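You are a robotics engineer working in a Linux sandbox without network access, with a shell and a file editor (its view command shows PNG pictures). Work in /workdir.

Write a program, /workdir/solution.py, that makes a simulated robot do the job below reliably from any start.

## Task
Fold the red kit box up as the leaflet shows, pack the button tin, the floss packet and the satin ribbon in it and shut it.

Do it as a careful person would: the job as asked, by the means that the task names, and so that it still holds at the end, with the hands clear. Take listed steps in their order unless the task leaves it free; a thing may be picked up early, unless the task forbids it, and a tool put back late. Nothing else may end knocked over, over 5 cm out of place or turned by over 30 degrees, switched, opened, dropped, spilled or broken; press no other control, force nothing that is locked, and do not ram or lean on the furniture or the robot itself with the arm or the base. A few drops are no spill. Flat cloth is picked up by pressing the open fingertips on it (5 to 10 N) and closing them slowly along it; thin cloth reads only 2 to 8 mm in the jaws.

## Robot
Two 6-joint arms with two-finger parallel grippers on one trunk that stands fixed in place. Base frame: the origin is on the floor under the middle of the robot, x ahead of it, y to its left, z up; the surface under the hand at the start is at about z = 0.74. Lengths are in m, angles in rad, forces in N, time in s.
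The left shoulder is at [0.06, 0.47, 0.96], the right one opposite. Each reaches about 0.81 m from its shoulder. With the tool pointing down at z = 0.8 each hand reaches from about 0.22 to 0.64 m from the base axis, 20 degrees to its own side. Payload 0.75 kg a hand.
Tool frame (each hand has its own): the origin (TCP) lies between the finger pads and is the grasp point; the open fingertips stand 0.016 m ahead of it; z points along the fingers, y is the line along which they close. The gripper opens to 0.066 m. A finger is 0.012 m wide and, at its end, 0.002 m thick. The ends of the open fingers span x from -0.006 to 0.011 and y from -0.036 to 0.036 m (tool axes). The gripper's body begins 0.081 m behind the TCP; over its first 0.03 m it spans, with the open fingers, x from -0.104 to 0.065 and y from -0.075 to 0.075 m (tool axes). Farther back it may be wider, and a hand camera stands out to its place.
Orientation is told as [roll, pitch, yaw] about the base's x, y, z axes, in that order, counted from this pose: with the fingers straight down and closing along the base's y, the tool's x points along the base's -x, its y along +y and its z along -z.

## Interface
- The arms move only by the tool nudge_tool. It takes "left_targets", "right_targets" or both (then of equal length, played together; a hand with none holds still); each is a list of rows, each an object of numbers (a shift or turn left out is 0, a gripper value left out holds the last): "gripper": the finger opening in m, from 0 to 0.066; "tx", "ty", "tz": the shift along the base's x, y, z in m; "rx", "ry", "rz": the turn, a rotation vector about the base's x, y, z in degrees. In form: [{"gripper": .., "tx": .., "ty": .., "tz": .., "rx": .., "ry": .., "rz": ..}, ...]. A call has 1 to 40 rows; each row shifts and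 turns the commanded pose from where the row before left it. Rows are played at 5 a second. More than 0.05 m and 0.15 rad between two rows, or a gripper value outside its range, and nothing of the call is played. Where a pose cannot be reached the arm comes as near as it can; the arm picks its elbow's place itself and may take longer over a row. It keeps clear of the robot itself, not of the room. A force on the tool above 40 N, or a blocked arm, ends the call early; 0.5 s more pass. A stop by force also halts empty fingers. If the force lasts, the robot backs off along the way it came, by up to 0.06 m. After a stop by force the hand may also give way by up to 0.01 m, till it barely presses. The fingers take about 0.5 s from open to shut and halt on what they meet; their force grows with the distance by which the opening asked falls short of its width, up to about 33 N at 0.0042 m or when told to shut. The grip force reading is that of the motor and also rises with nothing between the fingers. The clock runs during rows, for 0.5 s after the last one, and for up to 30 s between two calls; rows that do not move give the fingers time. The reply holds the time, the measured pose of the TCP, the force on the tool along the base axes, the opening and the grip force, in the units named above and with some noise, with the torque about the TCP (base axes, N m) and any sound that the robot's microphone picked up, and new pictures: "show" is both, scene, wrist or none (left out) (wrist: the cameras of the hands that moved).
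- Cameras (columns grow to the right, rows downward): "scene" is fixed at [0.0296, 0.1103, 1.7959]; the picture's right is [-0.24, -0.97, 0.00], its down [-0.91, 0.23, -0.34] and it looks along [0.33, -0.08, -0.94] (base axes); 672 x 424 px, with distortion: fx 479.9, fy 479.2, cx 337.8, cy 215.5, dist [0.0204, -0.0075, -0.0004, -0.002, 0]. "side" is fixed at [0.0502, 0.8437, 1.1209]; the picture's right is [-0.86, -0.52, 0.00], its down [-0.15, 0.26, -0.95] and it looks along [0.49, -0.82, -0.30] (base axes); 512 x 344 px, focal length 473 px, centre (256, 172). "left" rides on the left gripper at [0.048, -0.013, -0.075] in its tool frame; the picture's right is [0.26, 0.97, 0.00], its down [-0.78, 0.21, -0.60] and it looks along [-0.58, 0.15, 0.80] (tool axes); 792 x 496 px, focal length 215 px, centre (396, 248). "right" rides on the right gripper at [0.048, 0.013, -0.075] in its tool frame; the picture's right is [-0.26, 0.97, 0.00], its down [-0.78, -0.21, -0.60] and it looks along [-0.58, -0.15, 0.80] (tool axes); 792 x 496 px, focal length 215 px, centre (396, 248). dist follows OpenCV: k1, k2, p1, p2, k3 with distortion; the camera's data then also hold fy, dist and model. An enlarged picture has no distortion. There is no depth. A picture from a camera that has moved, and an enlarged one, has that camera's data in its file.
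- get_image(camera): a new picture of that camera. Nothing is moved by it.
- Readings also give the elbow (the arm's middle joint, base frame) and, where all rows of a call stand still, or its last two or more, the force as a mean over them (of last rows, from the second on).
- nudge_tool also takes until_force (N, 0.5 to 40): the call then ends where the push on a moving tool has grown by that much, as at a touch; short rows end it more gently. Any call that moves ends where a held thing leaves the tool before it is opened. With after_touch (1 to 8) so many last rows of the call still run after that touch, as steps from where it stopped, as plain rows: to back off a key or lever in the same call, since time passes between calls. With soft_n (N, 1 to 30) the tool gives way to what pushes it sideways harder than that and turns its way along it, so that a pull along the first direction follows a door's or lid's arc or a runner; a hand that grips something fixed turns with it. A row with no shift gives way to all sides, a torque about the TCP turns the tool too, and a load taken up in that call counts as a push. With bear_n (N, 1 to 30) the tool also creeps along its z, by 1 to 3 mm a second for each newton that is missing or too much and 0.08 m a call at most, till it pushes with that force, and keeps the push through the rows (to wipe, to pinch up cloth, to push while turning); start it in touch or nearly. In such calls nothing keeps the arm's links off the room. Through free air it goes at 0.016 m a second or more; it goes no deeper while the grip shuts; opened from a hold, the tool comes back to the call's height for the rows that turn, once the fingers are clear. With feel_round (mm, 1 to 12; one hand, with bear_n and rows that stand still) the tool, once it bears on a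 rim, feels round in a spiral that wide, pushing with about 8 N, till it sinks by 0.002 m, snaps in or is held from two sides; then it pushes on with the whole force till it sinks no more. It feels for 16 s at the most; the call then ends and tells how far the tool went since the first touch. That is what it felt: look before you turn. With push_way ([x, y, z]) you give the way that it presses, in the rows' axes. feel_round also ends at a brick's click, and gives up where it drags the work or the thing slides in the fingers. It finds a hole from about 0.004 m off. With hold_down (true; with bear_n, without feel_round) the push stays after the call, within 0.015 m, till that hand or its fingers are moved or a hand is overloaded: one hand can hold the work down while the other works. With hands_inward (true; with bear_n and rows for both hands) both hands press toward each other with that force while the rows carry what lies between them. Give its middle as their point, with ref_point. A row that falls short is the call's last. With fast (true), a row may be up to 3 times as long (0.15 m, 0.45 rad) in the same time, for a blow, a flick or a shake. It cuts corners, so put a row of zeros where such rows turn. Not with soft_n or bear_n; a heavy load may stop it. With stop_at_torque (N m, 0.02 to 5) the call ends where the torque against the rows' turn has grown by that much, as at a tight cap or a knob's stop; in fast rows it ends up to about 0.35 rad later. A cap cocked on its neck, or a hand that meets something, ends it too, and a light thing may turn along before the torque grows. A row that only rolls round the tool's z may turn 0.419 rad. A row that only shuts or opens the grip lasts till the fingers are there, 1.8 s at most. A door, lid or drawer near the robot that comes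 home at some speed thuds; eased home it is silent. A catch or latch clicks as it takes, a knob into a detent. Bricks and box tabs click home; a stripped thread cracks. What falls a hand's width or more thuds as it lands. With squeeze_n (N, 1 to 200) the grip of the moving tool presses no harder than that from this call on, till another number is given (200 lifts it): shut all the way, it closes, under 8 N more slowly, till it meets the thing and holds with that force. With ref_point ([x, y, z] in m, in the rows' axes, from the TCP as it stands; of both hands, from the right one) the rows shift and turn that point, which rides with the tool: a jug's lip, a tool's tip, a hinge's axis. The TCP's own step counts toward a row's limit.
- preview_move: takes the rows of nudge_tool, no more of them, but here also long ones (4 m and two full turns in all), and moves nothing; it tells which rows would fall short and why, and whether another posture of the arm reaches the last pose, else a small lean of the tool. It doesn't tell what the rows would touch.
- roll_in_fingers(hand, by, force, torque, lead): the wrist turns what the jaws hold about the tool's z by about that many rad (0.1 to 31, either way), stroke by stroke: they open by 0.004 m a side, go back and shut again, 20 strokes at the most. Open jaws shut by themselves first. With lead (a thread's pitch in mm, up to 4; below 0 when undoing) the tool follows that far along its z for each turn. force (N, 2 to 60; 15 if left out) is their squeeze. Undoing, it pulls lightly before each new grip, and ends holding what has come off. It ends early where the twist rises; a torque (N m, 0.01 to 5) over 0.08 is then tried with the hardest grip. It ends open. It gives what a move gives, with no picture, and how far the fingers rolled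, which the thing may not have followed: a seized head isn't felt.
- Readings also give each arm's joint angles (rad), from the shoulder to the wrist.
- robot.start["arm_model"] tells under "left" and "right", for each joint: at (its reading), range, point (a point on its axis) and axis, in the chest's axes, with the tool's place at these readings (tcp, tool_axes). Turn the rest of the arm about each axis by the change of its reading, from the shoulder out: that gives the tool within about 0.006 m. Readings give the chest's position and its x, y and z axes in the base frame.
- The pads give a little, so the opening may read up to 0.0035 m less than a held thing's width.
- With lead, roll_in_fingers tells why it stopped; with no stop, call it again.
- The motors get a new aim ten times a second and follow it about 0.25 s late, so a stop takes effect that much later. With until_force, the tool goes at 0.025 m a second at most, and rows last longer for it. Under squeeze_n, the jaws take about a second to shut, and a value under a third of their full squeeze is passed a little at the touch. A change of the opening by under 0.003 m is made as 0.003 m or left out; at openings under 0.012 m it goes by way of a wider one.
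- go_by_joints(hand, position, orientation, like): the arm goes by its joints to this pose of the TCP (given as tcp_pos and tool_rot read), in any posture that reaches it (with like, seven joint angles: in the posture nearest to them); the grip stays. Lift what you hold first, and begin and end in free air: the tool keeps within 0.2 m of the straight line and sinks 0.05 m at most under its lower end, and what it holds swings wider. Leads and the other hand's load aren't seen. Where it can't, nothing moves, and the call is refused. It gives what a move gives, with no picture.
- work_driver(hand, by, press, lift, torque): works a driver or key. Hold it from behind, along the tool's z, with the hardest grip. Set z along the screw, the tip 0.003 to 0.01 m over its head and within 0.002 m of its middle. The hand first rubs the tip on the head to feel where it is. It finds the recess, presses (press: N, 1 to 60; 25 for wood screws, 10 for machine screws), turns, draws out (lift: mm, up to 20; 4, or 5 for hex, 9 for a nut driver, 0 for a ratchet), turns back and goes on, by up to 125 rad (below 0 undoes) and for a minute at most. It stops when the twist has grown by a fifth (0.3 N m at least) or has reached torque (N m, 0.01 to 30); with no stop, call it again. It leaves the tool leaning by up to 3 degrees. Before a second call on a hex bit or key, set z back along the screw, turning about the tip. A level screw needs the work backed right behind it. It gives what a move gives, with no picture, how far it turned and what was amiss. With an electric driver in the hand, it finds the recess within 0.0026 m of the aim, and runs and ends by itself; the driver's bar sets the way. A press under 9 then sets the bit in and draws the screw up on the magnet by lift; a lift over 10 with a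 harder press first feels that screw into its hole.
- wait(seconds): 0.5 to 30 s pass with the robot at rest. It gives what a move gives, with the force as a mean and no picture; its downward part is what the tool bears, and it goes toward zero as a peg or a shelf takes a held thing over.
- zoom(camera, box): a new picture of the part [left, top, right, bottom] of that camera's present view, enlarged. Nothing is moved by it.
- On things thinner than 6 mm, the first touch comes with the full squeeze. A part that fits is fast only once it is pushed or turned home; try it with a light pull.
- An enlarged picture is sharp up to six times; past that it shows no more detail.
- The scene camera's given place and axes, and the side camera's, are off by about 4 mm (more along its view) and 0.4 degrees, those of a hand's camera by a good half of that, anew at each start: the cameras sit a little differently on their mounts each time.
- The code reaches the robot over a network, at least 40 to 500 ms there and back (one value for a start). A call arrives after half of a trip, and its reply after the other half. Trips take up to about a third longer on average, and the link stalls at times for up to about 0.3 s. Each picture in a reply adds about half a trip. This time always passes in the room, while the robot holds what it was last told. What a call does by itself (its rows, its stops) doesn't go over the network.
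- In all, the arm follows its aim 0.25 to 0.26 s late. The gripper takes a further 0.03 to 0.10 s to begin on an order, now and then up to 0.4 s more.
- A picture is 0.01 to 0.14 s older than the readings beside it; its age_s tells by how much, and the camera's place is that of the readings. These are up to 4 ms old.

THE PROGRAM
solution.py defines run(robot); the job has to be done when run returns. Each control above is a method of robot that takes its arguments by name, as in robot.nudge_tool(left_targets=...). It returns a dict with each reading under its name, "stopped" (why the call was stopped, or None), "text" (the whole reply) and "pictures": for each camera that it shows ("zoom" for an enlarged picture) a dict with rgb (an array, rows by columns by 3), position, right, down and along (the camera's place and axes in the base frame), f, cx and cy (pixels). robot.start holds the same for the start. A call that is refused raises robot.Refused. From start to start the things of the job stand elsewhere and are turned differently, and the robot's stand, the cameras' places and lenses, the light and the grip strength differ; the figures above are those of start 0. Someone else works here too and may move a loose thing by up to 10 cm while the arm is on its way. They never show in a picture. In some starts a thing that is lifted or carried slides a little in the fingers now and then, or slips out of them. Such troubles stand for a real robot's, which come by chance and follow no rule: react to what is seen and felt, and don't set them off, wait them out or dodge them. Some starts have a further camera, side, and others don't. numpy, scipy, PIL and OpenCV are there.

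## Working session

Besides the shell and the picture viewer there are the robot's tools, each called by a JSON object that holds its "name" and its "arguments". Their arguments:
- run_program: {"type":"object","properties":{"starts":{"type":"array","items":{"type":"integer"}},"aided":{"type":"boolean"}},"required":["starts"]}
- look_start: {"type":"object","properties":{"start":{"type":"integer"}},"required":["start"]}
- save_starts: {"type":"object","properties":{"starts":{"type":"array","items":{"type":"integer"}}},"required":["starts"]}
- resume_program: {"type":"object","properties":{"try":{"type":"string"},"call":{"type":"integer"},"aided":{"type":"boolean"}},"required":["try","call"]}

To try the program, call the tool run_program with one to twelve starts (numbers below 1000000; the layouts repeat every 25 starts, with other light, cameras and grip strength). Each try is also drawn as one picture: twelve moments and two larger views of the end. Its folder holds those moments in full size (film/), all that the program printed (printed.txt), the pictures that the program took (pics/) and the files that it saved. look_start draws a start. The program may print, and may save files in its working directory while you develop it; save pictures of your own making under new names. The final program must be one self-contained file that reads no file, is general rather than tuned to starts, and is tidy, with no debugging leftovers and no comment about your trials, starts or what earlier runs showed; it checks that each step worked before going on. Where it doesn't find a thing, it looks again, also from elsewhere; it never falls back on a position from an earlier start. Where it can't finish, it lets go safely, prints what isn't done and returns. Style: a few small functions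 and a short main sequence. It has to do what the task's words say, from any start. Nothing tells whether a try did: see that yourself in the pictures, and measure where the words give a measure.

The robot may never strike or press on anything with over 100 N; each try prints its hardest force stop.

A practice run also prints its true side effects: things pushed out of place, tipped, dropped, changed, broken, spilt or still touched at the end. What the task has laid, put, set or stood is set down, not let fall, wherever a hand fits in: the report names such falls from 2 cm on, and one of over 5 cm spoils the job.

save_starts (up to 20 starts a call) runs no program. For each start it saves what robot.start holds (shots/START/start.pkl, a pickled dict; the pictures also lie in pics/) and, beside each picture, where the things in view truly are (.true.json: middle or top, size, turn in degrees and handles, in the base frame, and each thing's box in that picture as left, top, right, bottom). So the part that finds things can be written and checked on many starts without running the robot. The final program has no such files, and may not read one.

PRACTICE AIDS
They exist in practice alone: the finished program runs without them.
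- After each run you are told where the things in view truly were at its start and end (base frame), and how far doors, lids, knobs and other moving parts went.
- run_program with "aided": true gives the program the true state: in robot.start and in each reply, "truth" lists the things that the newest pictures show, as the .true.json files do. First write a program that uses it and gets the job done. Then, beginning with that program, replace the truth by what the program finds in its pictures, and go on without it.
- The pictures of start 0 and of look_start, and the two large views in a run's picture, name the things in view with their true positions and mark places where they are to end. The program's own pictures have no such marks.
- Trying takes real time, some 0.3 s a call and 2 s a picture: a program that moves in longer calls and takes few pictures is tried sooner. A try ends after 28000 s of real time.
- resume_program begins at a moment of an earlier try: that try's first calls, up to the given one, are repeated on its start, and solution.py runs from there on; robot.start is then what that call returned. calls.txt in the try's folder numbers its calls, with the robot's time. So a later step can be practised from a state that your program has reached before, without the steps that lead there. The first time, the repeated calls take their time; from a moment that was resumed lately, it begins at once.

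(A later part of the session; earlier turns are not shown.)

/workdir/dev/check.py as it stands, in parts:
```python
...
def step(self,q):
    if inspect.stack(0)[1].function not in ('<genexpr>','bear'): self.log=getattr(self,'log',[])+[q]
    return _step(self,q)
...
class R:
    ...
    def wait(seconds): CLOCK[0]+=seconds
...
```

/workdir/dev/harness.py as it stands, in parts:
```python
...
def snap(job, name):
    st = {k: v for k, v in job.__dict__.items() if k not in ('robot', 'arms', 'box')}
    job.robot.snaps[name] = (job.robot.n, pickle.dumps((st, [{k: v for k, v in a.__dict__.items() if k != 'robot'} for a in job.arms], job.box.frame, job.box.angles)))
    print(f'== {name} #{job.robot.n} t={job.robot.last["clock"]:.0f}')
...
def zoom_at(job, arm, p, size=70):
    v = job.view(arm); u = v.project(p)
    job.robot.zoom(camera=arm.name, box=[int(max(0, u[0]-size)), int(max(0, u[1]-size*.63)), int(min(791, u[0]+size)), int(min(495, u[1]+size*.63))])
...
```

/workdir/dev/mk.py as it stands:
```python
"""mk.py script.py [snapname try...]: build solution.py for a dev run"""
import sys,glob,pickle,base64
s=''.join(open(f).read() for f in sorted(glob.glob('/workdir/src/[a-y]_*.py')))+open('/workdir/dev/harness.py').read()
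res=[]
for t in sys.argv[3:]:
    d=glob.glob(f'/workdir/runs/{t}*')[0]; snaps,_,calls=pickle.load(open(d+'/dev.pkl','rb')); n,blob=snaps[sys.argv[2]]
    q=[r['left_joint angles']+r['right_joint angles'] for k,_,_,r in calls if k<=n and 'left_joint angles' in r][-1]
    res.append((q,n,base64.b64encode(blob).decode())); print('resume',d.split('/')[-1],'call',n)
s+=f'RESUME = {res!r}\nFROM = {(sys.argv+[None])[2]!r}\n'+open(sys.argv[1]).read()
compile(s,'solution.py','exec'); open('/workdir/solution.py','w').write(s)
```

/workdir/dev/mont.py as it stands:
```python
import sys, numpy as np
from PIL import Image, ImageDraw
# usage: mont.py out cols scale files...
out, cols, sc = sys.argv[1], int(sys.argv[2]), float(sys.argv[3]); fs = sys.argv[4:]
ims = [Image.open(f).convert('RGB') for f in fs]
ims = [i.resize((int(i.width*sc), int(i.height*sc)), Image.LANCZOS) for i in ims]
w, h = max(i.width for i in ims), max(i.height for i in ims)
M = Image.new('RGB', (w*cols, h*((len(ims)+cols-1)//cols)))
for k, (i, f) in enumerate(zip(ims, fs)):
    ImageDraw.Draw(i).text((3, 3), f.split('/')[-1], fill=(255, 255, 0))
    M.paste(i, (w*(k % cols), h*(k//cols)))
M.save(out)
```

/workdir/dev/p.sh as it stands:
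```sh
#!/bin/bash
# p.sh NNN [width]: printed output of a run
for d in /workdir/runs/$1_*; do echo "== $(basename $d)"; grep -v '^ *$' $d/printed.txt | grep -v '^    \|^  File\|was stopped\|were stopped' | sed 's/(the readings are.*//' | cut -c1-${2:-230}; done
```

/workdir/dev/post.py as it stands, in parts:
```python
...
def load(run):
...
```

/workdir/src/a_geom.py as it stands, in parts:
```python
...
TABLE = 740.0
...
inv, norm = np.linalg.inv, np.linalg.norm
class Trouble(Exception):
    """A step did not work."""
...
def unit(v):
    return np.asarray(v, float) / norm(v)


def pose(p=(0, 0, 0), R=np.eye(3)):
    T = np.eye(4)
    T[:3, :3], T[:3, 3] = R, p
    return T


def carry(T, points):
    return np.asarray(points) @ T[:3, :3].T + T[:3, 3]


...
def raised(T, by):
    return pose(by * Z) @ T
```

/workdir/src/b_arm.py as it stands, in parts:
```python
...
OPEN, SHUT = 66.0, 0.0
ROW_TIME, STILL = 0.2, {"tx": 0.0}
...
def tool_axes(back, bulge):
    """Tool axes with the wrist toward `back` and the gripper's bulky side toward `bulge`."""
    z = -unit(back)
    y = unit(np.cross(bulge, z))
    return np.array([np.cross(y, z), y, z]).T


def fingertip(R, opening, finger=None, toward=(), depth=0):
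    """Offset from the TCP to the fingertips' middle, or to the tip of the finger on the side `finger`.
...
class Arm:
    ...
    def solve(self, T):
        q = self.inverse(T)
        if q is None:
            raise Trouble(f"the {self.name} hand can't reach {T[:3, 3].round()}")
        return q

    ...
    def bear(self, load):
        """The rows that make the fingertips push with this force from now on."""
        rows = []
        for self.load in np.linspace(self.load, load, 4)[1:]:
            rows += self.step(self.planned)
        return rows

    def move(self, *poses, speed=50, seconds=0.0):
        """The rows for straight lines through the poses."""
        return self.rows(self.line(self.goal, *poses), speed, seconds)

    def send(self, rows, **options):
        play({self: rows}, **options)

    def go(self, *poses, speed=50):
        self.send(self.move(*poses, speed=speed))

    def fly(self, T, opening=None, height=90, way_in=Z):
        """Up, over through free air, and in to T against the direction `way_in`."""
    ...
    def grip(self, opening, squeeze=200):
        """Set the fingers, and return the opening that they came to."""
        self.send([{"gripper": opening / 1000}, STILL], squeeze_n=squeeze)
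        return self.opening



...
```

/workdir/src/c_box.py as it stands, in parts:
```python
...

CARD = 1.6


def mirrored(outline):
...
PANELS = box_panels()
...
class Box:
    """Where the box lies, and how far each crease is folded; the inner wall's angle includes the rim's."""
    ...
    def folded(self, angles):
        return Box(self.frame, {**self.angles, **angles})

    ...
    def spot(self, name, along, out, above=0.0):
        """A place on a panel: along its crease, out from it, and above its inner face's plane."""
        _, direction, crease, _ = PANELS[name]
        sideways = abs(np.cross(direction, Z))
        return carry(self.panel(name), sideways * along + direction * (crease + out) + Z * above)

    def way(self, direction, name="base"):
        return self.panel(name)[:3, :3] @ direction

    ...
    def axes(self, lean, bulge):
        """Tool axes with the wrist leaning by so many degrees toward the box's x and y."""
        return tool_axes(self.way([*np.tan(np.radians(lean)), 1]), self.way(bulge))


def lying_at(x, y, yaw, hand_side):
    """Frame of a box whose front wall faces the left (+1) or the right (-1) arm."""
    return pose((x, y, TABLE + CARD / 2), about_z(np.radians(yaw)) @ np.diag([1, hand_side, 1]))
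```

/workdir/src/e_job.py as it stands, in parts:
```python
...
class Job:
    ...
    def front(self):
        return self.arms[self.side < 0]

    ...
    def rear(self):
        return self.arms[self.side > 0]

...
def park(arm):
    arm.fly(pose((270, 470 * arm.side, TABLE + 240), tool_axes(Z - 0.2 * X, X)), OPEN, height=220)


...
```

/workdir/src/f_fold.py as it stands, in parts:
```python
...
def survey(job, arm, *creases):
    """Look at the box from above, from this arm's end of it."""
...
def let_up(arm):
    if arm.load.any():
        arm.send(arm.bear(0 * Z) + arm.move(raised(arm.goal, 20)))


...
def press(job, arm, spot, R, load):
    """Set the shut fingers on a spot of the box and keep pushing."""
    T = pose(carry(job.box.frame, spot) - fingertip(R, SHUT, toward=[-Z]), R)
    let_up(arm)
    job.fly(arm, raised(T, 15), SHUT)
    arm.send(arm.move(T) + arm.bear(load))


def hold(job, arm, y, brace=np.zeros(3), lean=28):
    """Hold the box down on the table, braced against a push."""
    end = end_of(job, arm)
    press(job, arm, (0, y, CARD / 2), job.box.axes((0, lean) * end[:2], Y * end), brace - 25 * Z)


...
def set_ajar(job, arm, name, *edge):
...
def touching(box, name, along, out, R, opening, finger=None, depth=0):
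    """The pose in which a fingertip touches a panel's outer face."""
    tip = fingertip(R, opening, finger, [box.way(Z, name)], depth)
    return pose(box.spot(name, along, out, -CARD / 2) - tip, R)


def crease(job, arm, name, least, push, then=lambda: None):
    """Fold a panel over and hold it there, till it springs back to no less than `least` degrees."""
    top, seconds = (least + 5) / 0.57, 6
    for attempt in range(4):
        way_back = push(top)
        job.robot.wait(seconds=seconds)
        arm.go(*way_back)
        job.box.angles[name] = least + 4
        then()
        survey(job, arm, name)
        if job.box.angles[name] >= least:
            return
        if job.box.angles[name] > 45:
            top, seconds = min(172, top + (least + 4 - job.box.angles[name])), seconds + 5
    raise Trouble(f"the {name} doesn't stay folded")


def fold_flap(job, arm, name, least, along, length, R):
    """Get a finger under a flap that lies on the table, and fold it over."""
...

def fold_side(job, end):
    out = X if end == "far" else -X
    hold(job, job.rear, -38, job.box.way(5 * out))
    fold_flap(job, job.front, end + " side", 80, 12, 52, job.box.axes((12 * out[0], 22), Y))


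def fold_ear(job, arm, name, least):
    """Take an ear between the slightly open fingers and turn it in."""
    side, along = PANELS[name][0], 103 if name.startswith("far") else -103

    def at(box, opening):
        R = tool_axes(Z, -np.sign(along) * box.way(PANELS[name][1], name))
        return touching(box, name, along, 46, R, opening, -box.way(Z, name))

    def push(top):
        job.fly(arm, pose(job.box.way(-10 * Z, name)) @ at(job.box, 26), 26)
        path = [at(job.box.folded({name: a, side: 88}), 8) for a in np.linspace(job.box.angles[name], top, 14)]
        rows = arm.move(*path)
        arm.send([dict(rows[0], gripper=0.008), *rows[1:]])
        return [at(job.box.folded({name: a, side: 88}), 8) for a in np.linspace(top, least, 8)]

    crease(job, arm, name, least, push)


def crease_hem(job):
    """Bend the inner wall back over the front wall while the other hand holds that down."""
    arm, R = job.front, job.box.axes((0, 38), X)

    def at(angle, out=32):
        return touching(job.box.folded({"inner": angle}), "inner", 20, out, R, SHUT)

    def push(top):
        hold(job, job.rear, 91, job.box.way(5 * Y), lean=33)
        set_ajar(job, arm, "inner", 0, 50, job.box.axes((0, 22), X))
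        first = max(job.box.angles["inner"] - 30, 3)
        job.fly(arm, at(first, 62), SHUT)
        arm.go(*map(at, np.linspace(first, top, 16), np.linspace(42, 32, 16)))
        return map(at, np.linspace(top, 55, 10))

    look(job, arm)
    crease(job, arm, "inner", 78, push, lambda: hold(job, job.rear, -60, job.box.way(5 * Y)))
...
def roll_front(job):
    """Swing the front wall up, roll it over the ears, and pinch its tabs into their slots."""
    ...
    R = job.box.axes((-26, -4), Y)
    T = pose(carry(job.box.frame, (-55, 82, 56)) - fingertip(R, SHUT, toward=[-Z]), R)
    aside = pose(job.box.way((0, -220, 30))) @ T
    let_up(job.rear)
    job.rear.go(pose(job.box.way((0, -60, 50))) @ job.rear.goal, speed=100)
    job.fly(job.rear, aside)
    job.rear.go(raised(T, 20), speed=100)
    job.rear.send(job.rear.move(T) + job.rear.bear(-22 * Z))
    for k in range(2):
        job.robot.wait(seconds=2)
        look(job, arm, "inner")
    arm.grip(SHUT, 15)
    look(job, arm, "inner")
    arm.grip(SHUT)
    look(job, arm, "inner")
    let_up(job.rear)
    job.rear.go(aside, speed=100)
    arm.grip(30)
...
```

{"name": "resume_program", "arguments": {"try": "032_start6", "call": 174, "aided": true}}

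```text
start 6: the program ran to its end; ended at 470 s after 35 calls; force stops 0; side effects: none; picture: runs/037_start6/film.png
truly, at the start (base frame, m): red kit box middle [0.443, -0.066, 0.741], turned 5.0 degrees; button tin middle [0.654, 0.322, 0.749], turned 73.0 degrees; red kit box inside top [0.443, -0.065, 0.742], turned 5.0 degrees; floss packet middle [0.349, 0.343, 0.749], turned 29.0 degrees; satin ribbon middle [0.47, -0.402, 0.749], turned 156.0 degrees; red kit box lid middle [0.424, 0.151, 0.741], turned to 0.0 degrees (shut 90.0, open 0.0); red kit box left front ear middle [0.346, -0.186, 0.741], turned to -0.0 degrees (shut 90.0, open 0.0); red kit box left lid wing middle [0.326, 0.146, 0.741], turned to 0.0 degrees (shut 90.0, open 0.0); red kit box front wall middle [0.452, -0.177, 0.741], turned to -0.0 degrees (shut 90.0, open 0.0); red kit box lid flap middle [0.415, 0.253, 0.741], turned to 0.0 degrees (shut 90.0, open 0.0); red kit box wall top middle [0.454, -0.205, 0.741], turned to -0.0 degrees (shut 90.0, open 0.0); red kit box inner wall middle [0.457, -0.233, 0.741], turned to -0.0 degrees (shut 90.0, open 0.0); red kit box left side middle [0.336, -0.075, 0.741], turned to -0.0 degrees (shut 90.0, open 0.0); red kit box back wall middle [0.433, 0.044, 0.741], turned to -0.0 degrees (shut 90.0, open 0.0); red kit box right lid wing middle [0.522, 0.163, 0.741], turned to 0.0 degrees (shut 90.0, open 0.0); red kit box left back ear middle [0.327, 0.034, 0.741], turned to 0.0 degrees (shut 90.0, open 0.0)
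truly, at the end (base frame, m): red kit box middle [0.389, 0.018, 0.741], turned 3.0 degrees; button tin middle [0.654, 0.322, 0.749], turned 73.0 degrees; red kit box inside top [0.389, 0.02, 0.742], turned 3.0 degrees; floss packet middle [0.344, 0.389, 0.749], turned 2.0 degrees; satin ribbon middle [0.47, -0.402, 0.749], turned 156.0 degrees; red kit box wall top middle [0.396, -0.098, 0.785], turned to 40.8 degrees (shut 90.0, open 0.0); red kit box inner wall middle [0.394, -0.073, 0.793], turned to 72.1 degrees (shut 90.0, open 0.0); red kit box left back ear middle [0.3, 0.123, 0.767], turned to -0.6 degrees (shut 90.0, open 0.0); red kit box front wall middle [0.395, -0.082, 0.762], turned to 52.1 degrees (shut 90.0, open 0.0); red kit box right front ear middle [0.447, -0.063, 0.768], turned to 85.3 degrees (shut 90.0, open 0.0); red kit box left front ear middle [0.341, -0.069, 0.768], turned to 85.3 degrees (shut 90.0, open 0.0); red kit box back wall middle [0.383, 0.129, 0.741], turned to -0.1 degrees (shut 90.0, open 0.0); red kit box left lid wing middle [0.279, 0.234, 0.741], turned to 0.1 degrees (shut 90.0, open 0.0); red kit box lid middle [0.377, 0.236, 0.741], turned to 0.0 degrees (shut 90.0, open 0.0); red kit box left side middle [0.307, 0.014, 0.767], turned to 86.5 degrees (shut 90.0, open 0.0); red kit box right back ear middle [0.466, 0.133, 0.767], turned to -0.7 degrees (shut 90.0, open 0.0)
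truly, parts that move: red kit box lid turns from 90 (shut) to 0 (open) degrees: 0 at the start, 0 to 0 on the way, 0 at the end; red kit box left front ear turns from 90 (shut) to 0 (open) degrees: -0 at the start, -0 to 90.4 on the way, 85.3 at the end; red kit box left lid wing turns from 90 (shut) to 0 (open) degrees: 0 at the start, 0 to 0.1 on the way, 0.1 at the end; red kit box front wall turns from 90 (shut) to 0 (open) degrees: -0 at the start, -0 to 90.5 on the way, 52.1 at the end; red kit box lid flap turns from 90 (shut) to 0 (open) degrees: 0 at the start, 0 to 0 on the way, 0 at the end; red kit box wall top turns from 90 (shut) to 0 (open) degrees: -0 at the start, -0 to 81.2 on the way, 40.8 at the end; red kit box inner wall turns from 90 (shut) to 0 (open) degrees: -0 at the start, -0 to 125.7 on the way, 72.1 at the end; red kit box left side turns from 90 (shut) to 0 (open) degrees: -0 at the start, -0 to 88.8 on the way, 86.5 at the end
```

```bash
cd /workdir && dev/p.sh 037; python3 dev/post.py 037 184 300 | cut -c1-120
```

```text
== 037_start6
== resumed #174 t=409
  #178 TRUE (391.8,23.4,3.0) front=81 inner=81 fs=82 ffe=84 ns=82 nfe=88 
  #183 TRUE (392.4,23.5,3.4) front=90 rim=54 inner=179 fs=88 ffe=84 ns=88 nfe=90 
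  #186 TRUE (392.4,23.3,3.4) front=90 rim=44 inner=168 fs=88 ffe=84 ns=88 nfe=90 
  #194 TRUE (392.5,23.3,3.4) front=89 rim=81 inner=171 fs=89 ffe=84 ns=89 nfe=90 
  #197 TRUE (392.5,23.3,3.4) front=89 rim=81 inner=171 fs=89 ffe=84 ns=89 nfe=90 
  #200 TRUE (392.5,23.3,3.4) front=89 rim=81 inner=171 fs=89 ffe=84 ns=89 nfe=90 
  #203 TRUE (391.8,23.8,3.7) front=90 rim=74 inner=180 fs=89 ffe=84 ns=89 nfe=90 
  #209 TRUE (391.4,16.5,2.9) front=52 rim=41 inner=113 fs=89 ffe=85 ns=86 nfe=85 
== roll #209 t=470
184 r 2 tips [47.  73.3 28. ] [46.9 86.1 28.7] F [-4.7  4.8  2.7] w=12.0 
187 l 7 tips [  0.7 -63.3  21.9] F [ 5.2  5.7 -4.4] w=0.0 
188 l 6 tips [   0.  -120.4   71.5] F [ 5.6  4.9 -2.9] w=0.0 
189 l 34 tips [ -54.6 -135.1   89.5] F [ 2.9  5.  -2.9] w=0.0 
190 l 14 tips [-56.1  82.3  78.2] F [ -4.1 -14.1   1. ] w=0.0 
191 l 7 tips [-56.5  81.9  53.7] F [ 3.6  6.  22.5] w=0.0 
198 r 2 tips [46.3 75.  25.2] [46.2 86.5 25.9] F [0.2 2.2 2.9] w=10.7 
201 r 2 tips [46.9 78.1 26.5] [46.9 84.9 27. ] F [-0.4  2.   3.3] w=6.0 
204 l 7 tips [-57.6  83.6  74.5] F [ 1.4  4.3 -3.4] w=0.0 
205 l 14 tips [ -53.1 -136.3   89.2] F [ 3.   5.9 -2.3] w=0.0 
206 r 2 tips [46.4 67.3 23.5] [45.9 97.8 25.5] F [-8.3  9.2  1.7] w=29.7 
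207 r 20 tips [ 17.1 131.2  97.4] [-13.3 131.3  94.7] F [ 5.6 -5.7 -2.9] w=29.7 
```

```bash
cd /workdir && python3 - <<'EOF'
import pickle,json
s,l,c=pickle.load(open('runs/037_start6/dev.pkl','rb'))
for n,name,kw,r in c:
    if n in (202,203):
        for t in r['truth']:
            if any(k in t['name'] for k in ('front wall','inner','top')) or t['name']=='red kit box': print(n,json.dumps(t))
    if n in (191,198,201): print(n,r['text'][:900])
for t in json.load(open('shots/0/pics/000_scene.true.json')):
    if any(k in t['name'] for k in ('front wall','inner','top')) or t['name']=='red kit box': print(json.dumps(t))
EOF
ls runs/037_start6/pics | tail -20
```

```text
191 clock: 448.5
left_tcp_pos: [0.3379, -0.0535, 0.8073]
left_tool_rot: [0.43, -0.005, -1.536]
left_wrist_force: [3.9, -5.8, 22.5]
left_wrist_torque: [0.12, -0.1, -0.09]
left_gripper_width: 0.0
left_grip_force: 17.2
left_joint angles: [1.216, 0.941, 0.0, 0.969, -0.452, 1.127, -0.145]
left_elbow: [0.1561, 0.21, 1.0889]
right_tcp_pos: [0.4442, -0.0525, 0.7817]
right_tool_rot: [-0.065, -0.014, 0.014]
right_wrist_force: [3.0, 1.9, 2.3]
right_wrist_torque: [-0.03, 0.09, 0.01]
right_gripper_width: 0.012
right_grip_force: 0.6
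right_joint angles: [0.846, 1.023, 0.0, 0.834, -0.056, 1.323, 0.846]
right_elbow: [0.2502, -0.255, 1.0661]
left joints allow a turn about the tool's z of: [2.793, -3.142]
chest position: [-0.0003, 0.0001, 0.96]
chest axes: [[1.0, 0.0, 0.0003], [0.0, 1.0, 0.0], [-0.0003, 0.0, 1.0]]
198 clock: 455.9
left_tcp_pos: [0.3379, -0.0535, 0.8071]
left_tool_rot: [0.431, -0.005, -1.536]
left_wrist_force: [2.8, -5.1, 22.8]
left_mean force: [2.32, -5.27, 22.45]
left_wrist_torque: [-0.02, -0.07, -0.08]
left_gripper_width: 0.0
left_grip_force: 17.3
left_joint angles: [1.216, 0.941, 0.0, 0.969, -0.452, 1.127, -0.143]
left_elbow: [0.1561, 0.21, 1.0889]
right_tcp_pos: [0.4443, -0.0525, 0.7816]
right_tool_rot: [-0.065, -0.015, 0.014]
right_wrist_force: [0.3, -2.2, 2.9]
right_mean force: [0.2, -1.17, 3.21]
right_wrist_torque: [0.13, 0.04, 0.05]
right_gripper_width: 0.0107
right_grip_force: 11.8
right_joint angles: [0.846, 1.023, 0.0, 0.836, -0.056, 1.323, 0.846]
right_elbow: [0.2502, -0.255, 1.0661]
right joints allow a turn about the tool's z of: [2.094, -3.84]
chest position: [-0.0003, 0.0001, 0.96]
chest axes: [[1.0, 0.0, 0.0003], [0.0, 1.0, 0.0], [-0.0003, 0.0, 1.0]]
201 clock: 457.5
left_tcp_pos: [0.3378, -0.0525, 0.8078]
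left_tool_rot: [0.431, -0.002, -1.534]
left_wrist_force: [2.3, -3.3, 25.2]
left_mean force: [1.29, -4.08, 24.61]
left_wrist_torque: [0.06, -0.09, -0.07]
left_gripper_width: 0.0
left_grip_force: 18.0
left_joint angles: [1.216, 0.939, 0.0, 0.97, -0.456, 1.131, -0.141]
left_elbow: [0.1561, 0.21, 1.0889]
right_tcp_pos: [0.4446, -0.0538, 0.7817]
right_tool_rot: [-0.068, -0.014, 0.012]
right_wrist_force: [-0.3, -2.0, 3.3]
right_mean force: [-0.6, -2.27, 3.58]
right_wrist_torque: [0.1, 0.02, 0.08]
right_gripper_width: 0.006
right_grip_force: 22.1
right_joint angles: [0.845, 1.021, 0.0, 0.836, -0.058, 1.325, 0.846]
right_elbow: [0.2502, -0.255, 1.0661]
right joints allow a turn about the tool's z of: [2.094, -3.84]
chest position: [-0.0004, 0.0002, 0.96]
chest axes: [[1.0, 0.0, 0.0004], [0.0, 1.0, -0.0001], [-0.0004, 0.0001, 1.0]]
202 {"name": "red kit box", "centre": [0.389, 0.026, 0.741], "size": [0.162, 0.169, 0.002], "yaw": 4.0, "tilt": 0, "foot_top_z": [0.74, 0.742]}
202 {"name": "red kit box wall top", "centre": [0.395, -0.056, 0.794], "moves": "turns", "axis": [-1.0, -0.07, 0.0], "pivot": [0.395, -0.059, 0.793], "now": 73.8, "shut_open": [90.0, 0.0]}
202 {"name": "red kit box inner wall", "centre": [0.395, -0.054, 0.769], "handles": [[0.395, -0.054, 0.751]], "moves": "turns", "axis": [-1.0, -0.07, 0.0], "pivot": [0.395, -0.054, 0.794], "now": 106.5, "shut_open": [90.0, 0.0]}
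202 {"name": "red kit box front wall", "centre": [0.395, -0.059, 0.767], "moves": "turns", "axis": [-1.0, -0.07, 0.0], "pivot": [0.395, -0.059, 0.741], "now": 90.3, "shut_open": [90.0, 0.0]}
203 {"name": "red kit box", "centre": [0.389, 0.026, 0.741], "size": [0.162, 0.169, 0.002], "yaw": 4.0, "tilt": 0, "foot_top_z": [0.74, 0.742]}
203 {"name": "red kit box wall top", "centre": [0.395, -0.056, 0.794], "moves": "turns", "axis": [-1.0, -0.07, 0.0], "pivot": [0.395, -0.059, 0.793], "now": 73.8, "shut_open": [90.0, 0.0]}
203 {"name": "red kit box inner wall", "centre": [0.395, -0.054, 0.769], "handles": [[0.395, -0.054, 0.751]], "moves": "turns", "axis": [-1.0, -0.07, 0.0], "pivot": [0.395, -0.054, 0.794], "now": 106.5, "shut_open": [90.0, 0.0]}
203 {"name": "red kit box front wall", "centre": [0.395, -0.059, 0.767], "moves": "turns", "axis": [-1.0, -0.07, 0.0], "pivot": [0.395, -0.059, 0.741], "now": 90.4, "shut_open": [90.0, 0.0]}
240_right.json
240_right.png
241_scene.json
241_scene.png
243_right.json
243_right.png
244_scene.json
244_scene.png
246_right.json
246_right.png
247_scene.json
247_scene.png
249_right.json
249_right.png
250_scene.json
250_scene.png
255_right.json
255_right.png
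256_scene.json
256_scene.pngTraceback (most recent call last):
  File "<stdin>", line 9, in <module>
  File "<stdin>", line 9, in <genexpr>
TypeError: string indices must be integers, not 'str'
```

```bash
cd /workdir && python3 - <<'EOF'
p='src/f_fold.py'; s=open(p).read()
a=s.index("    for k in range(2):\n        job.robot.wait(seconds=2)")
s=s[:a]
open(p,'w').write(s)
EOF
cat > dev/s11.py <<'EOF'
look = truth_look
def pic(job):
    look(job, job.front); zoom_at(job, job.rear, carry(job.box.frame, (-45, 79, 3)), 60)
def script(job):
    VERB[0] = 0
    roll_front(job); snap(job, 'pressed')
    F, L = job.front, job.rear
    pic(job)
    F.grip(22); look(job, F)
    F.go(raised(F.goal, -14)); F.grip(SHUT); job.robot.wait(seconds=1); pic(job)
    L.send(L.bear(-34 * Z)); job.robot.wait(seconds=1); pic(job)
    F.grip(12); look(job, F); F.grip(SHUT); job.robot.wait(seconds=1); pic(job)
    F.go(pose(job.box.way(4 * Y)) @ F.goal); look(job, F)
    F.go(pose(job.box.way(-8 * Y)) @ F.goal); look(job, F)
    F.grip(30); let_up(L); look(job, F)
EOF
python3 dev/mk.py dev/s11.py roll 032_start6
```

```text
resume 032_start6 call 174
```

{"name": "resume_program", "arguments": {"try": "032_start6", "call": 174, "aided": true}}

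```text
start 6: the program ran to its end; ended at 472 s after 56 calls; force stops 0; side effects: none; picture: runs/038_start6/film.png
truly, at the start (base frame, m): red kit box middle [0.443, -0.066, 0.741], turned 5.0 degrees; button tin middle [0.654, 0.322, 0.749], turned 73.0 degrees; red kit box inside top [0.443, -0.065, 0.742], turned 5.0 degrees; floss packet middle [0.349, 0.343, 0.749], turned 29.0 degrees; satin ribbon middle [0.47, -0.402, 0.749], turned 156.0 degrees; red kit box lid middle [0.424, 0.151, 0.741], turned to 0.0 degrees (shut 90.0, open 0.0); red kit box left front ear middle [0.346, -0.186, 0.741], turned to -0.0 degrees (shut 90.0, open 0.0); red kit box left lid wing middle [0.326, 0.146, 0.741], turned to 0.0 degrees (shut 90.0, open 0.0); red kit box front wall middle [0.452, -0.177, 0.741], turned to -0.0 degrees (shut 90.0, open 0.0); red kit box lid flap middle [0.415, 0.253, 0.741], turned to 0.0 degrees (shut 90.0, open 0.0); red kit box wall top middle [0.454, -0.205, 0.741], turned to -0.0 degrees (shut 90.0, open 0.0); red kit box inner wall middle [0.457, -0.233, 0.741], turned to -0.0 degrees (shut 90.0, open 0.0); red kit box left side middle [0.336, -0.075, 0.741], turned to -0.0 degrees (shut 90.0, open 0.0); red kit box back wall middle [0.433, 0.044, 0.741], turned to -0.0 degrees (shut 90.0, open 0.0); red kit box right lid wing middle [0.522, 0.163, 0.741], turned to 0.0 degrees (shut 90.0, open 0.0); red kit box left back ear middle [0.327, 0.034, 0.741], turned to 0.0 degrees (shut 90.0, open 0.0)
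truly, at the end (base frame, m): red kit box middle [0.391, 0.028, 0.741], turned 4.0 degrees; button tin middle [0.654, 0.322, 0.749], turned 73.0 degrees; red kit box inside top [0.391, 0.029, 0.742], turned 4.0 degrees; floss packet middle [0.344, 0.389, 0.749], turned 2.0 degrees; satin ribbon middle [0.47, -0.402, 0.749], turned 156.0 degrees; red kit box inner wall middle [0.396, -0.052, 0.767], turned to 88.0 degrees (shut 90.0, open 0.0); red kit box front wall middle [0.397, -0.057, 0.767], turned to 89.5 degrees (shut 90.0, open 0.0); red kit box wall top middle [0.396, -0.055, 0.793], turned to 91.2 degrees (shut 90.0, open 0.0); red kit box left front ear middle [0.345, -0.058, 0.767], turned to 89.6 degrees (shut 90.0, open 0.0); red kit box right side middle [0.472, 0.033, 0.767], turned to 89.4 degrees (shut 90.0, open 0.0); red kit box left side middle [0.31, 0.022, 0.767], turned to 89.4 degrees (shut 90.0, open 0.0); red kit box right back ear middle [0.464, 0.143, 0.767], turned to -0.7 degrees (shut 90.0, open 0.0); red kit box back wall middle [0.383, 0.138, 0.741], turned to -0.0 degrees (shut 90.0, open 0.0); red kit box left back ear middle [0.302, 0.132, 0.767], turned to -0.6 degrees (shut 90.0, open 0.0); red kit box lid middle [0.376, 0.245, 0.741], turned to 0.0 degrees (shut 90.0, open 0.0); red kit box right lid wing middle [0.473, 0.255, 0.741], turned to 0.1 degrees (shut 90.0, open 0.0)
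truly, parts that move: red kit box lid turns from 90 (shut) to 0 (open) degrees: 0 at the start, 0 to 0 on the way, 0 at the end; red kit box left front ear turns from 90 (shut) to 0 (open) degrees: -0 at the start, -0 to 90.3 on the way, 89.6 at the end; red kit box left lid wing turns from 90 (shut) to 0 (open) degrees: 0 at the start, 0 to 0.1 on the way, 0.1 at the end; red kit box front wall turns from 90 (shut) to 0 (open) degrees: -0 at the start, -0 to 90.5 on the way, 89.5 at the end; red kit box lid flap turns from 90 (shut) to 0 (open) degrees: 0 at the start, 0 to 0 on the way, 0 at the end; red kit box wall top turns from 90 (shut) to 0 (open) degrees: -0 at the start, -0 to 92.5 on the way, 91.2 at the end; red kit box inner wall turns from 90 (shut) to 0 (open) degrees: -0 at the start, -0 to 125.6 on the way, 88 at the end; red kit box left side turns from 90 (shut) to 0 (open) degrees: -0 at the start, -0 to 89.4 on the way, 89.4 at the end
```

```bash
cd /workdir && dev/p.sh 038; python3 dev/post.py 038 190 300 | cut -c1-120; python3 dev/mont.py /tmp/a.png 2 0.85 runs/038_start6/pics/*zoom.png
```

```text
== 038_start6
== resumed #174 t=409
  #178 TRUE (391.8,23.6,3.0) front=82 inner=81 fs=82 ffe=84 ns=82 nfe=88 
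  #183 TRUE (392.5,23.5,3.4) front=90 rim=54 inner=179 fs=88 ffe=84 ns=88 nfe=90 
  #186 TRUE (392.5,23.3,3.4) front=90 rim=44 inner=169 fs=88 ffe=84 ns=88 nfe=90 
== pressed #191 t=448
  #193 TRUE (393.5,23.8,3.4) front=89 rim=80 inner=172 fs=89 ffe=84 ns=89 nfe=90 
  #198 TRUE (393.5,23.8,3.4) front=89 rim=80 inner=172 fs=89 ffe=84 ns=89 nfe=90 
  #203 TRUE (393.2,24.1,3.8) front=90 rim=75 inner=180 fs=89 ffe=84 ns=89 nfe=90 
  #209 TRUE (393.1,24.1,3.8) front=90 rim=80 inner=180 fs=89 ffe=84 ns=89 nfe=90 
  #214 TRUE (393.2,24.1,3.8) front=90 rim=92 inner=180 fs=89 ffe=84 ns=89 nfe=90 
  #218 TRUE (393.2,24.1,3.9) front=90 rim=92 inner=180 fs=89 ffe=84 ns=89 nfe=90 
  #223 TRUE (393.2,23.8,3.6) front=90 rim=92 inner=180 fs=89 ffe=84 ns=89 nfe=90 
  #226 TRUE (393.5,23.8,3.7) front=90 rim=92 inner=180 fs=89 ffe=84 ns=89 nfe=90 
  #230 TRUE (393.5,25.8,3.6) front=90 rim=91 inner=179 fs=89 ffe=84 ns=89 nfe=90 
190 l 14 tips [-56.9  83.1  79.1] F [ -3.9 -12.8   1.4] w=0.0 
191 l 7 tips [-56.2  82.5  54.8] F [ 2.   7.8 23.9] w=0.0 
196 r 2 tips [46.1 69.1 24. ] [45.9 91.6 25.3] F [ 2.7 -2.4  1.5] w=21.7 
199 r 4 tips [46.1 68.9 12.5] [46.  91.4 13.8] F [ 1.9 -0.7  3.1] w=21.7 
200 r 2 tips [45.9 78.9 11.9] [45.9 85.4 12.3] F [-3.1  3.1  4.9] w=5.7 
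206 l 3 tips [-57.5  81.   53.7] F [ 1.9 10.2 35. ] w=0.0 
212 r 2 tips [45.7 75.9 11.7] [45.5 88.5 12.4] F [-2.6  3.4  2.6] w=11.8 
215 r 2 tips [45.7 78.9 11.8] [45.6 85.4 12.2] F [-1.4  4.   2.4] w=5.7 
221 r 3 tips [45.5 79.1 12.1] [45.4 85.4 12.4] F [ 12.9 -12.8  -1.5] w=5.5 
224 r 3 tips [45.3 78.8 11.7] [45.2 85.3 12.1] F [-13.2  14.6   6.9] w=5.7 
227 r 2 tips [43.3 63.5  7.6] [42.9 93.9  9.7] F [-9.6 10.1  3.6] w=29.7 
228 l 7 tips [-59.7  82.   63.4] F [ 0.5  2.3 -3.7] w=0.0 
```

View /tmp/a.png

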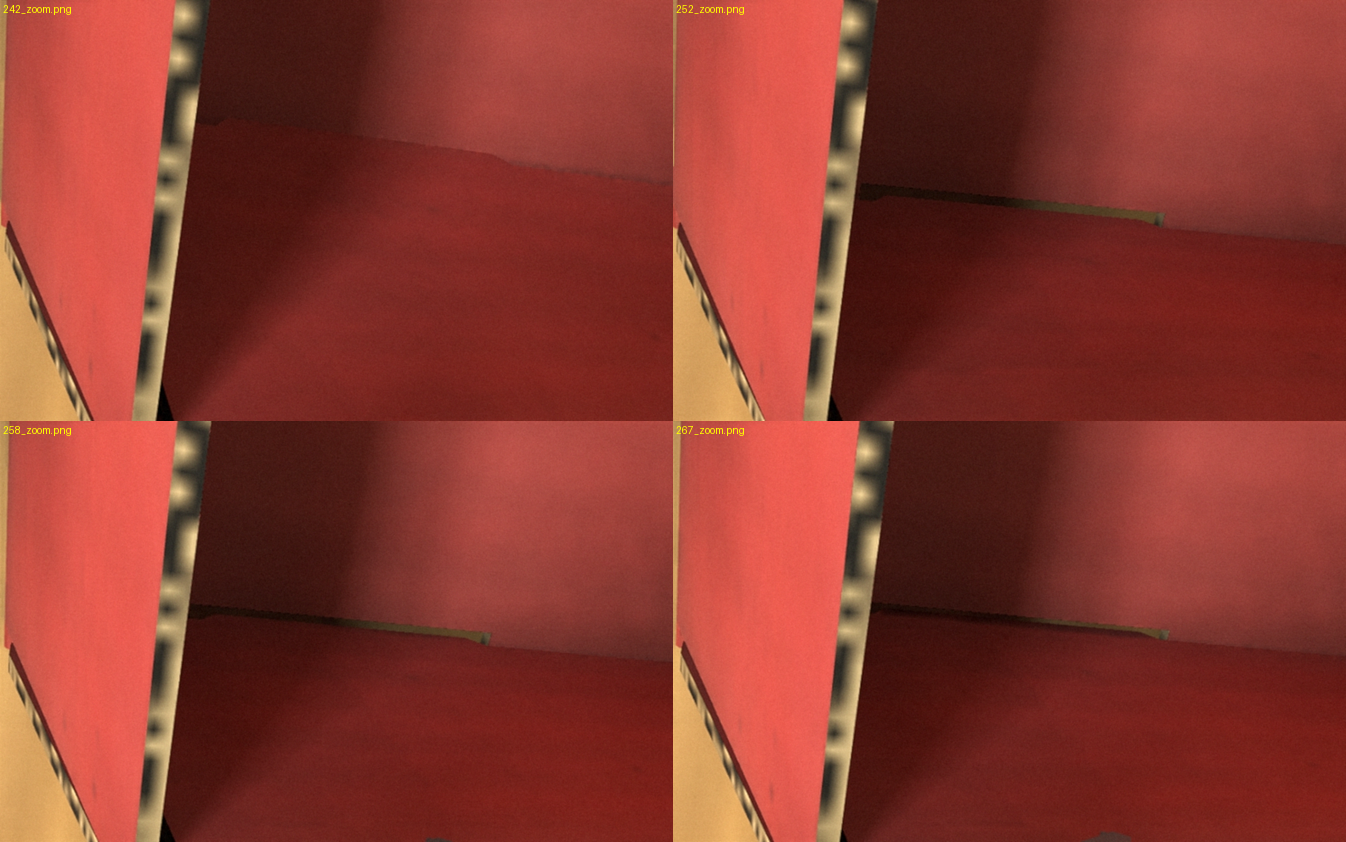

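```bash
cd /workdir
python3 - <<'EOF'
import pickle
s,l,c=pickle.load(open('runs/038_start6/dev.pkl','rb'))
for n,name,kw,r in c:
    if n in (206,212,215): print(n,[x for x in r['text'].split('\n') if not x.startswith(('left','right','chest','clock'))], [k for k in r if not k.startswith(('left','right'))])
p='src/f_fold.py'; s=open(p).read()
s=s[:s.index('def fold_side')]+'''def fold_side(job, end):
    out = X if end == "far" else -X
    hold(job, job.rear, -38, job.box.way(5 * out))
    fold_flap(job, job.front, end + " side", 83, 12, 52, job.box.axes((12 * out[0], 22), Y))


def fold_ear(job, arm, name, least):
    """Take an ear between the slightly open fingers and turn it in."""
    side, along = PANELS[name][0], 101 if name.startswith("far") else -101

    def at(box, opening):
        R = tool_axes(Z, -np.sign(along) * box.way(PANELS[name][1], name))
        return touching(box, name, along, 46, R, opening, -box.way(Z, name))

    def push(top):
        job.fly(arm, pose(job.box.way(-10 * Z, name)) @ at(job.box, 26), 26)
        path = [at(job.box.folded({name: a, side: 88}), 8) for a in np.linspace(job.box.angles[name], top, 14)]
        rows = arm.move(*path)
        arm.send([dict(rows[0], gripper=0.008), *rows[1:]])
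        return [at(job.box.folded({name: a, side: 88}), 8) for a in np.linspace(top, least, 8)]

    crease(job, arm, name, least, push)


def fold_front_ears(job):
    hold(job, job.rear, -110)
    for end in ENDS:
        fold_ear(job, job.front, end + " front ear", 70)


def crease_inner_wall(job):
    """Bend the inner wall back over the front wall while the other hand holds that down."""
    arm, R = job.front, job.box.axes((0, 38), X)

    def at(angle, out=32):
        return touching(job.box.folded({"inner": angle}), "inner", 20, out, R, SHUT)

    def push(top):
        set_ajar(job, arm, "inner", 0, 50, job.box.axes((0, 22), X))
        first = max(job.box.angles["inner"] - 30, 3)
        job.fly(arm, at(first, 62), SHUT)
        arm.go(*map(at, np.linspace(first, min(top, 148), 16), np.linspace(42, 32, 16)))
        return map(at, np.linspace(min(top, 148), 50, 10))

    hold(job, job.rear, 91, job.box.way(5 * Y), lean=33)
    look(job, arm)
    crease(job, arm, "inner", 72, push)


def on_front_wall(box, angle, out=42, along=0):
    return touching(box.folded({"front": angle}), "front", along, out, box.axes((0, 35), X), OPEN, box.way(Y))


def raise_front_wall(job, angle):
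    first = max(job.box.angles["front"] - 30, 3)
    job.fly(job.front, on_front_wall(job.box, first, 80), OPEN)
    job.front.go(*(on_front_wall(job.box, a) for a in np.linspace(first, angle, 12)))


def stand_side(job, end):
    """Push a side upright, so that its ear is low enough for the inner wall to pass over it."""
    name, R = end + " side", job.box.axes((0, 20), Y)
    outside, inside = (touching(job.box.folded({name: a}), name, 10, 42, R, OPEN, job.box.way(PANELS[name][1]))
                       for a in (62, 97))
    job.fly(job.front, outside, OPEN)
    job.front.send(job.front.move(inside) + 2 * [STILL] + job.front.move(outside))


def straddling(box, roll):
    """Pose and opening with one fingertip on the upright front wall and the other on the inner wall."""
    box = box.folded({"front": 85, "inner": roll, "rim": max(box.angles["rim"], roll - 125)})
    inner = box.spot("inner", 45, np.interp(roll, (110, 150), (42, 35)), -CARD / 2)
    outer = box.spot("front", 45, min(42, inner[2] - TABLE), -CARD / 2)
    R = tool_axes(Z - unit(outer - inner)[2] * unit(outer - inner), box.way(X))
    return pose((outer + inner) / 2 - fingertip(R, SHUT), R), min(OPEN, norm(outer - inner))


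def roll_over(job):
    """Roll the inner wall over the ears and pinch it against the front wall. False if it jams."""
    arm, rows = job.front, []
    raise_front_wall(job, 80)
    arm.go(on_front_wall(job.box, 85, along=45))
    for roll in np.linspace(job.box.angles["inner"] - 12, 172, 24):
        T, opening = straddling(job.box, roll)
        rows += [dict(row, gripper=opening / 1000) for row in arm.step(arm.solve(T))]
    arm.send(rows, squeeze_n=15)
    look(job, arm)
    arm.send([{"gripper": 0.0}] + 15 * [STILL], squeeze_n=200)
    look(job, arm)
    return arm.opening < 10


def seat_tabs(job):
    """Press on the rim with the other hand, and ease the pinch so that the tabs drop into their slots."""
    pincher, arm, R = job.front, job.rear, job.box.axes((-26, -4), Y)
    T = pose(carry(job.box.frame, (-55, 82, 56)) - fingertip(R, SHUT, toward=[-Z]), R)
    aside = pose(job.box.way((0, -220, 30))) @ T
    let_up(arm)
    arm.go(pose(job.box.way((0, -60, 50))) @ arm.goal, speed=100)
    job.fly(arm, aside)
    arm.send(arm.move(raised(T, 20), speed=100) + arm.move(T))
    for force in (30, 18, 32):
        arm.send(arm.bear(-force * Z))
        pincher.grip(12)
        look(job, pincher)
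        pincher.grip(SHUT)
    pincher.grip(30)
    let_up(arm)
    arm.go(aside, speed=100)
    job.box.angles.update(front=90, rim=90, inner=180)


def lock_front_wall(job):
    """Swing the front wall up, roll it over the ears and lock its tabs in the base."""
    hold(job, job.rear, -60, job.box.way(5 * Y))
    set_ajar(job, job.front, "front", 0, 58, job.box.axes((0, 15), X))
    raise_front_wall(job, 86)
    job.robot.wait(seconds=4)
    job.front.go(*(on_front_wall(job.box, a) for a in np.linspace(86, 25, 8)))
    job.box.angles["front"] = 48
    for attempt in range(4):
        survey(job, job.front, "front", "inner")
        if job.box.angles["inner"] > 170:
            return
        hold(job, job.rear, -60, job.box.way(5 * Y))
        for end in ENDS:
            stand_side(job, end)
        look(job, job.front)
        if roll_over(job):
            seat_tabs(job)
        else:
            job.front.grip(OPEN)
    raise Trouble("the front wall doesn't lock")


def hold_by_rim(job):
    press(job, job.front, (0, 81, 53), job.box.axes((0, 28), Y), -12 * Z)


def fold_back_ears(job):
    hold_by_rim(job)
    survey(job, job.rear)
    for end in ENDS:
        fold_ear(job, job.rear, end + " back ear", 72)


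def fold_wing(job, end):
    out = X if end == "far" else -X
    press(job, job.front, (0, -195, CARD / 2), job.box.axes((0, 28), Y), job.box.way(5 * out) - 25 * Z)
    fold_flap(job, job.rear, end + " wing", 86, -245, 44.7, job.box.axes((12 * out[0], -22), -Y))


def fold_lid_flap(job):
    press(job, job.front, (0, -150, CARD / 2), job.box.axes((0, 28), Y), job.box.way(-5 * Y) - 25 * Z)
    fold_flap(job, job.rear, "flap", 75, 0, 44.8, job.box.axes((0, -18), X))
'''
s=s.replace("def crease(job, arm, name, least, push, then=lambda: None):","def crease(job, arm, name, least, push):").replace("        then()\n","")
s=s.replace("top, seconds = (least + 5) / 0.57, 6","top, seconds = (least + 7) / 0.57, 8")
open(p,'w').write(s)
p='src/c_box.py'; s=open(p).read()
s=s.replace("CARD = 1.6\n",'CARD = 1.6\nENDS = ("far", "near")\n')
open(p,'w').write(s)
EOF
cat > /tmp/w/s1.py <<'EOF'
job.box=Box(lying_at(390,-25*SIDE,0,SIDE),{**dict.fromkeys(PANELS,0.),'far side':85,'near side':85,'far front ear':74,'near front ear':74,'front':50,'inner':80})
QUIET[0]=True
for a in job.arms: park(a)
hold(job,job.rear,-60)
QUIET[0]=False
for e in ENDS: stand_side(job,e)
job.box.angles.update({'front':90,'rim':90,'inner':180,'far side':89,'near side':89,'far front ear':90,'near front ear':90})
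job.fly(job.rear, pose(job.box.way((0,-150,70)))@job.rear.goal)
fold_back_ears(job)
EOF
python3 dev/check.py 1 /tmp/w/s1.py | cut -c1-150
```

```text
206 [] ['stopped', 'text', 'clock', 'chest position', 'chest axes', 'truth']
212 ['heard: click, click'] ['stopped', 'text', 'clock', 'chest position', 'chest axes', 'heard', 'truth']
215 [] ['stopped', 'text', 'clock', 'chest position', 'chest axes', 'truth']
fly<fly<stand_side                     F n22 q2<1.01 q4 0.3 q5 1.03..1.20 q6 2.3 | hand 50 | fing far side 17
stand_side                             F n12 q2<1.01 q4 0.3 q5 0.96..1.03 q6 2.3 | hand 46 | fing far side 1
fly<fly<stand_side                     F n14 q2<1.00 q4 0.3 q5 0.69..1.19 q6 2.4 | hand 42 | fing near side 17
stand_side                             F n12 q2<0.73 q4 0.3 q5 0.69..0.74 q6 2.4 | hand 43 | fing near side 1
fly<fly                                L n10 q2<0.66 q4 0.8 q5 0.54..0.72 q6 1.8 | table 44 hand 52 |
fly<fly<press<hold_by_rim              F n 8 q2<0.69 q4 0.6 q5 0.67..0.78 q6 2.4 |  | fing front 17
press<hold_by_rim<fold_back_ears       F n 7 q2<0.60 q4 0.6 q5 0.64..0.66 q6 1.9 |  | fing front 2
fly<fly<survey<fold_back_ears          L n 5 q2<0.33 q4 0.7 q5 0.60..0.71 q6 1.6 |  |
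fly<fly<push<crease                    L n35 q2<0.81 q4 0.7 q5 0.60..1.18 q6 1.6 |  | fing far back ear 11
push<crease<fold_ear<fold_back_ears    L n26 q2<0.93 q4 0.0 q5 1.01..1.18 q6 1.7 | hand 60 | fing far back ear 1
go<crease<fold_ear<fold_back_ears      L n14 q2<0.93 q4 0.0 q5 1.03..1.18 q6 1.7 | hand 60 | fing far side 3
fly<fly<survey<crease                  L n23 q2<0.76 q4 0.7 q5 0.60..1.16 q6 1.6 |  | fing far back ear 3
fly<fly<push<crease                    L n11 q2<0.50 q4 0.7 q5 0.60..0.91 q6 2.5 |  | fing near back ear 11
push<crease<fold_ear<fold_back_ears    L n26 q2<0.71 q4 0.0 q5 0.76..0.97 q6 2.5 | hand 7 | fing near back ear 1
go<crease<fold_ear<fold_back_ears      L n14 q2<0.71 q4 0.0 q5 0.89..0.97 q6 1.2 | hand 7 | fing near side 6
fly<fly<survey<crease                  L n18 q2<0.62 q4 0.7 q5 0.60..1.03 q6 1.6 |  | fing near back ear 3
clock 96
```

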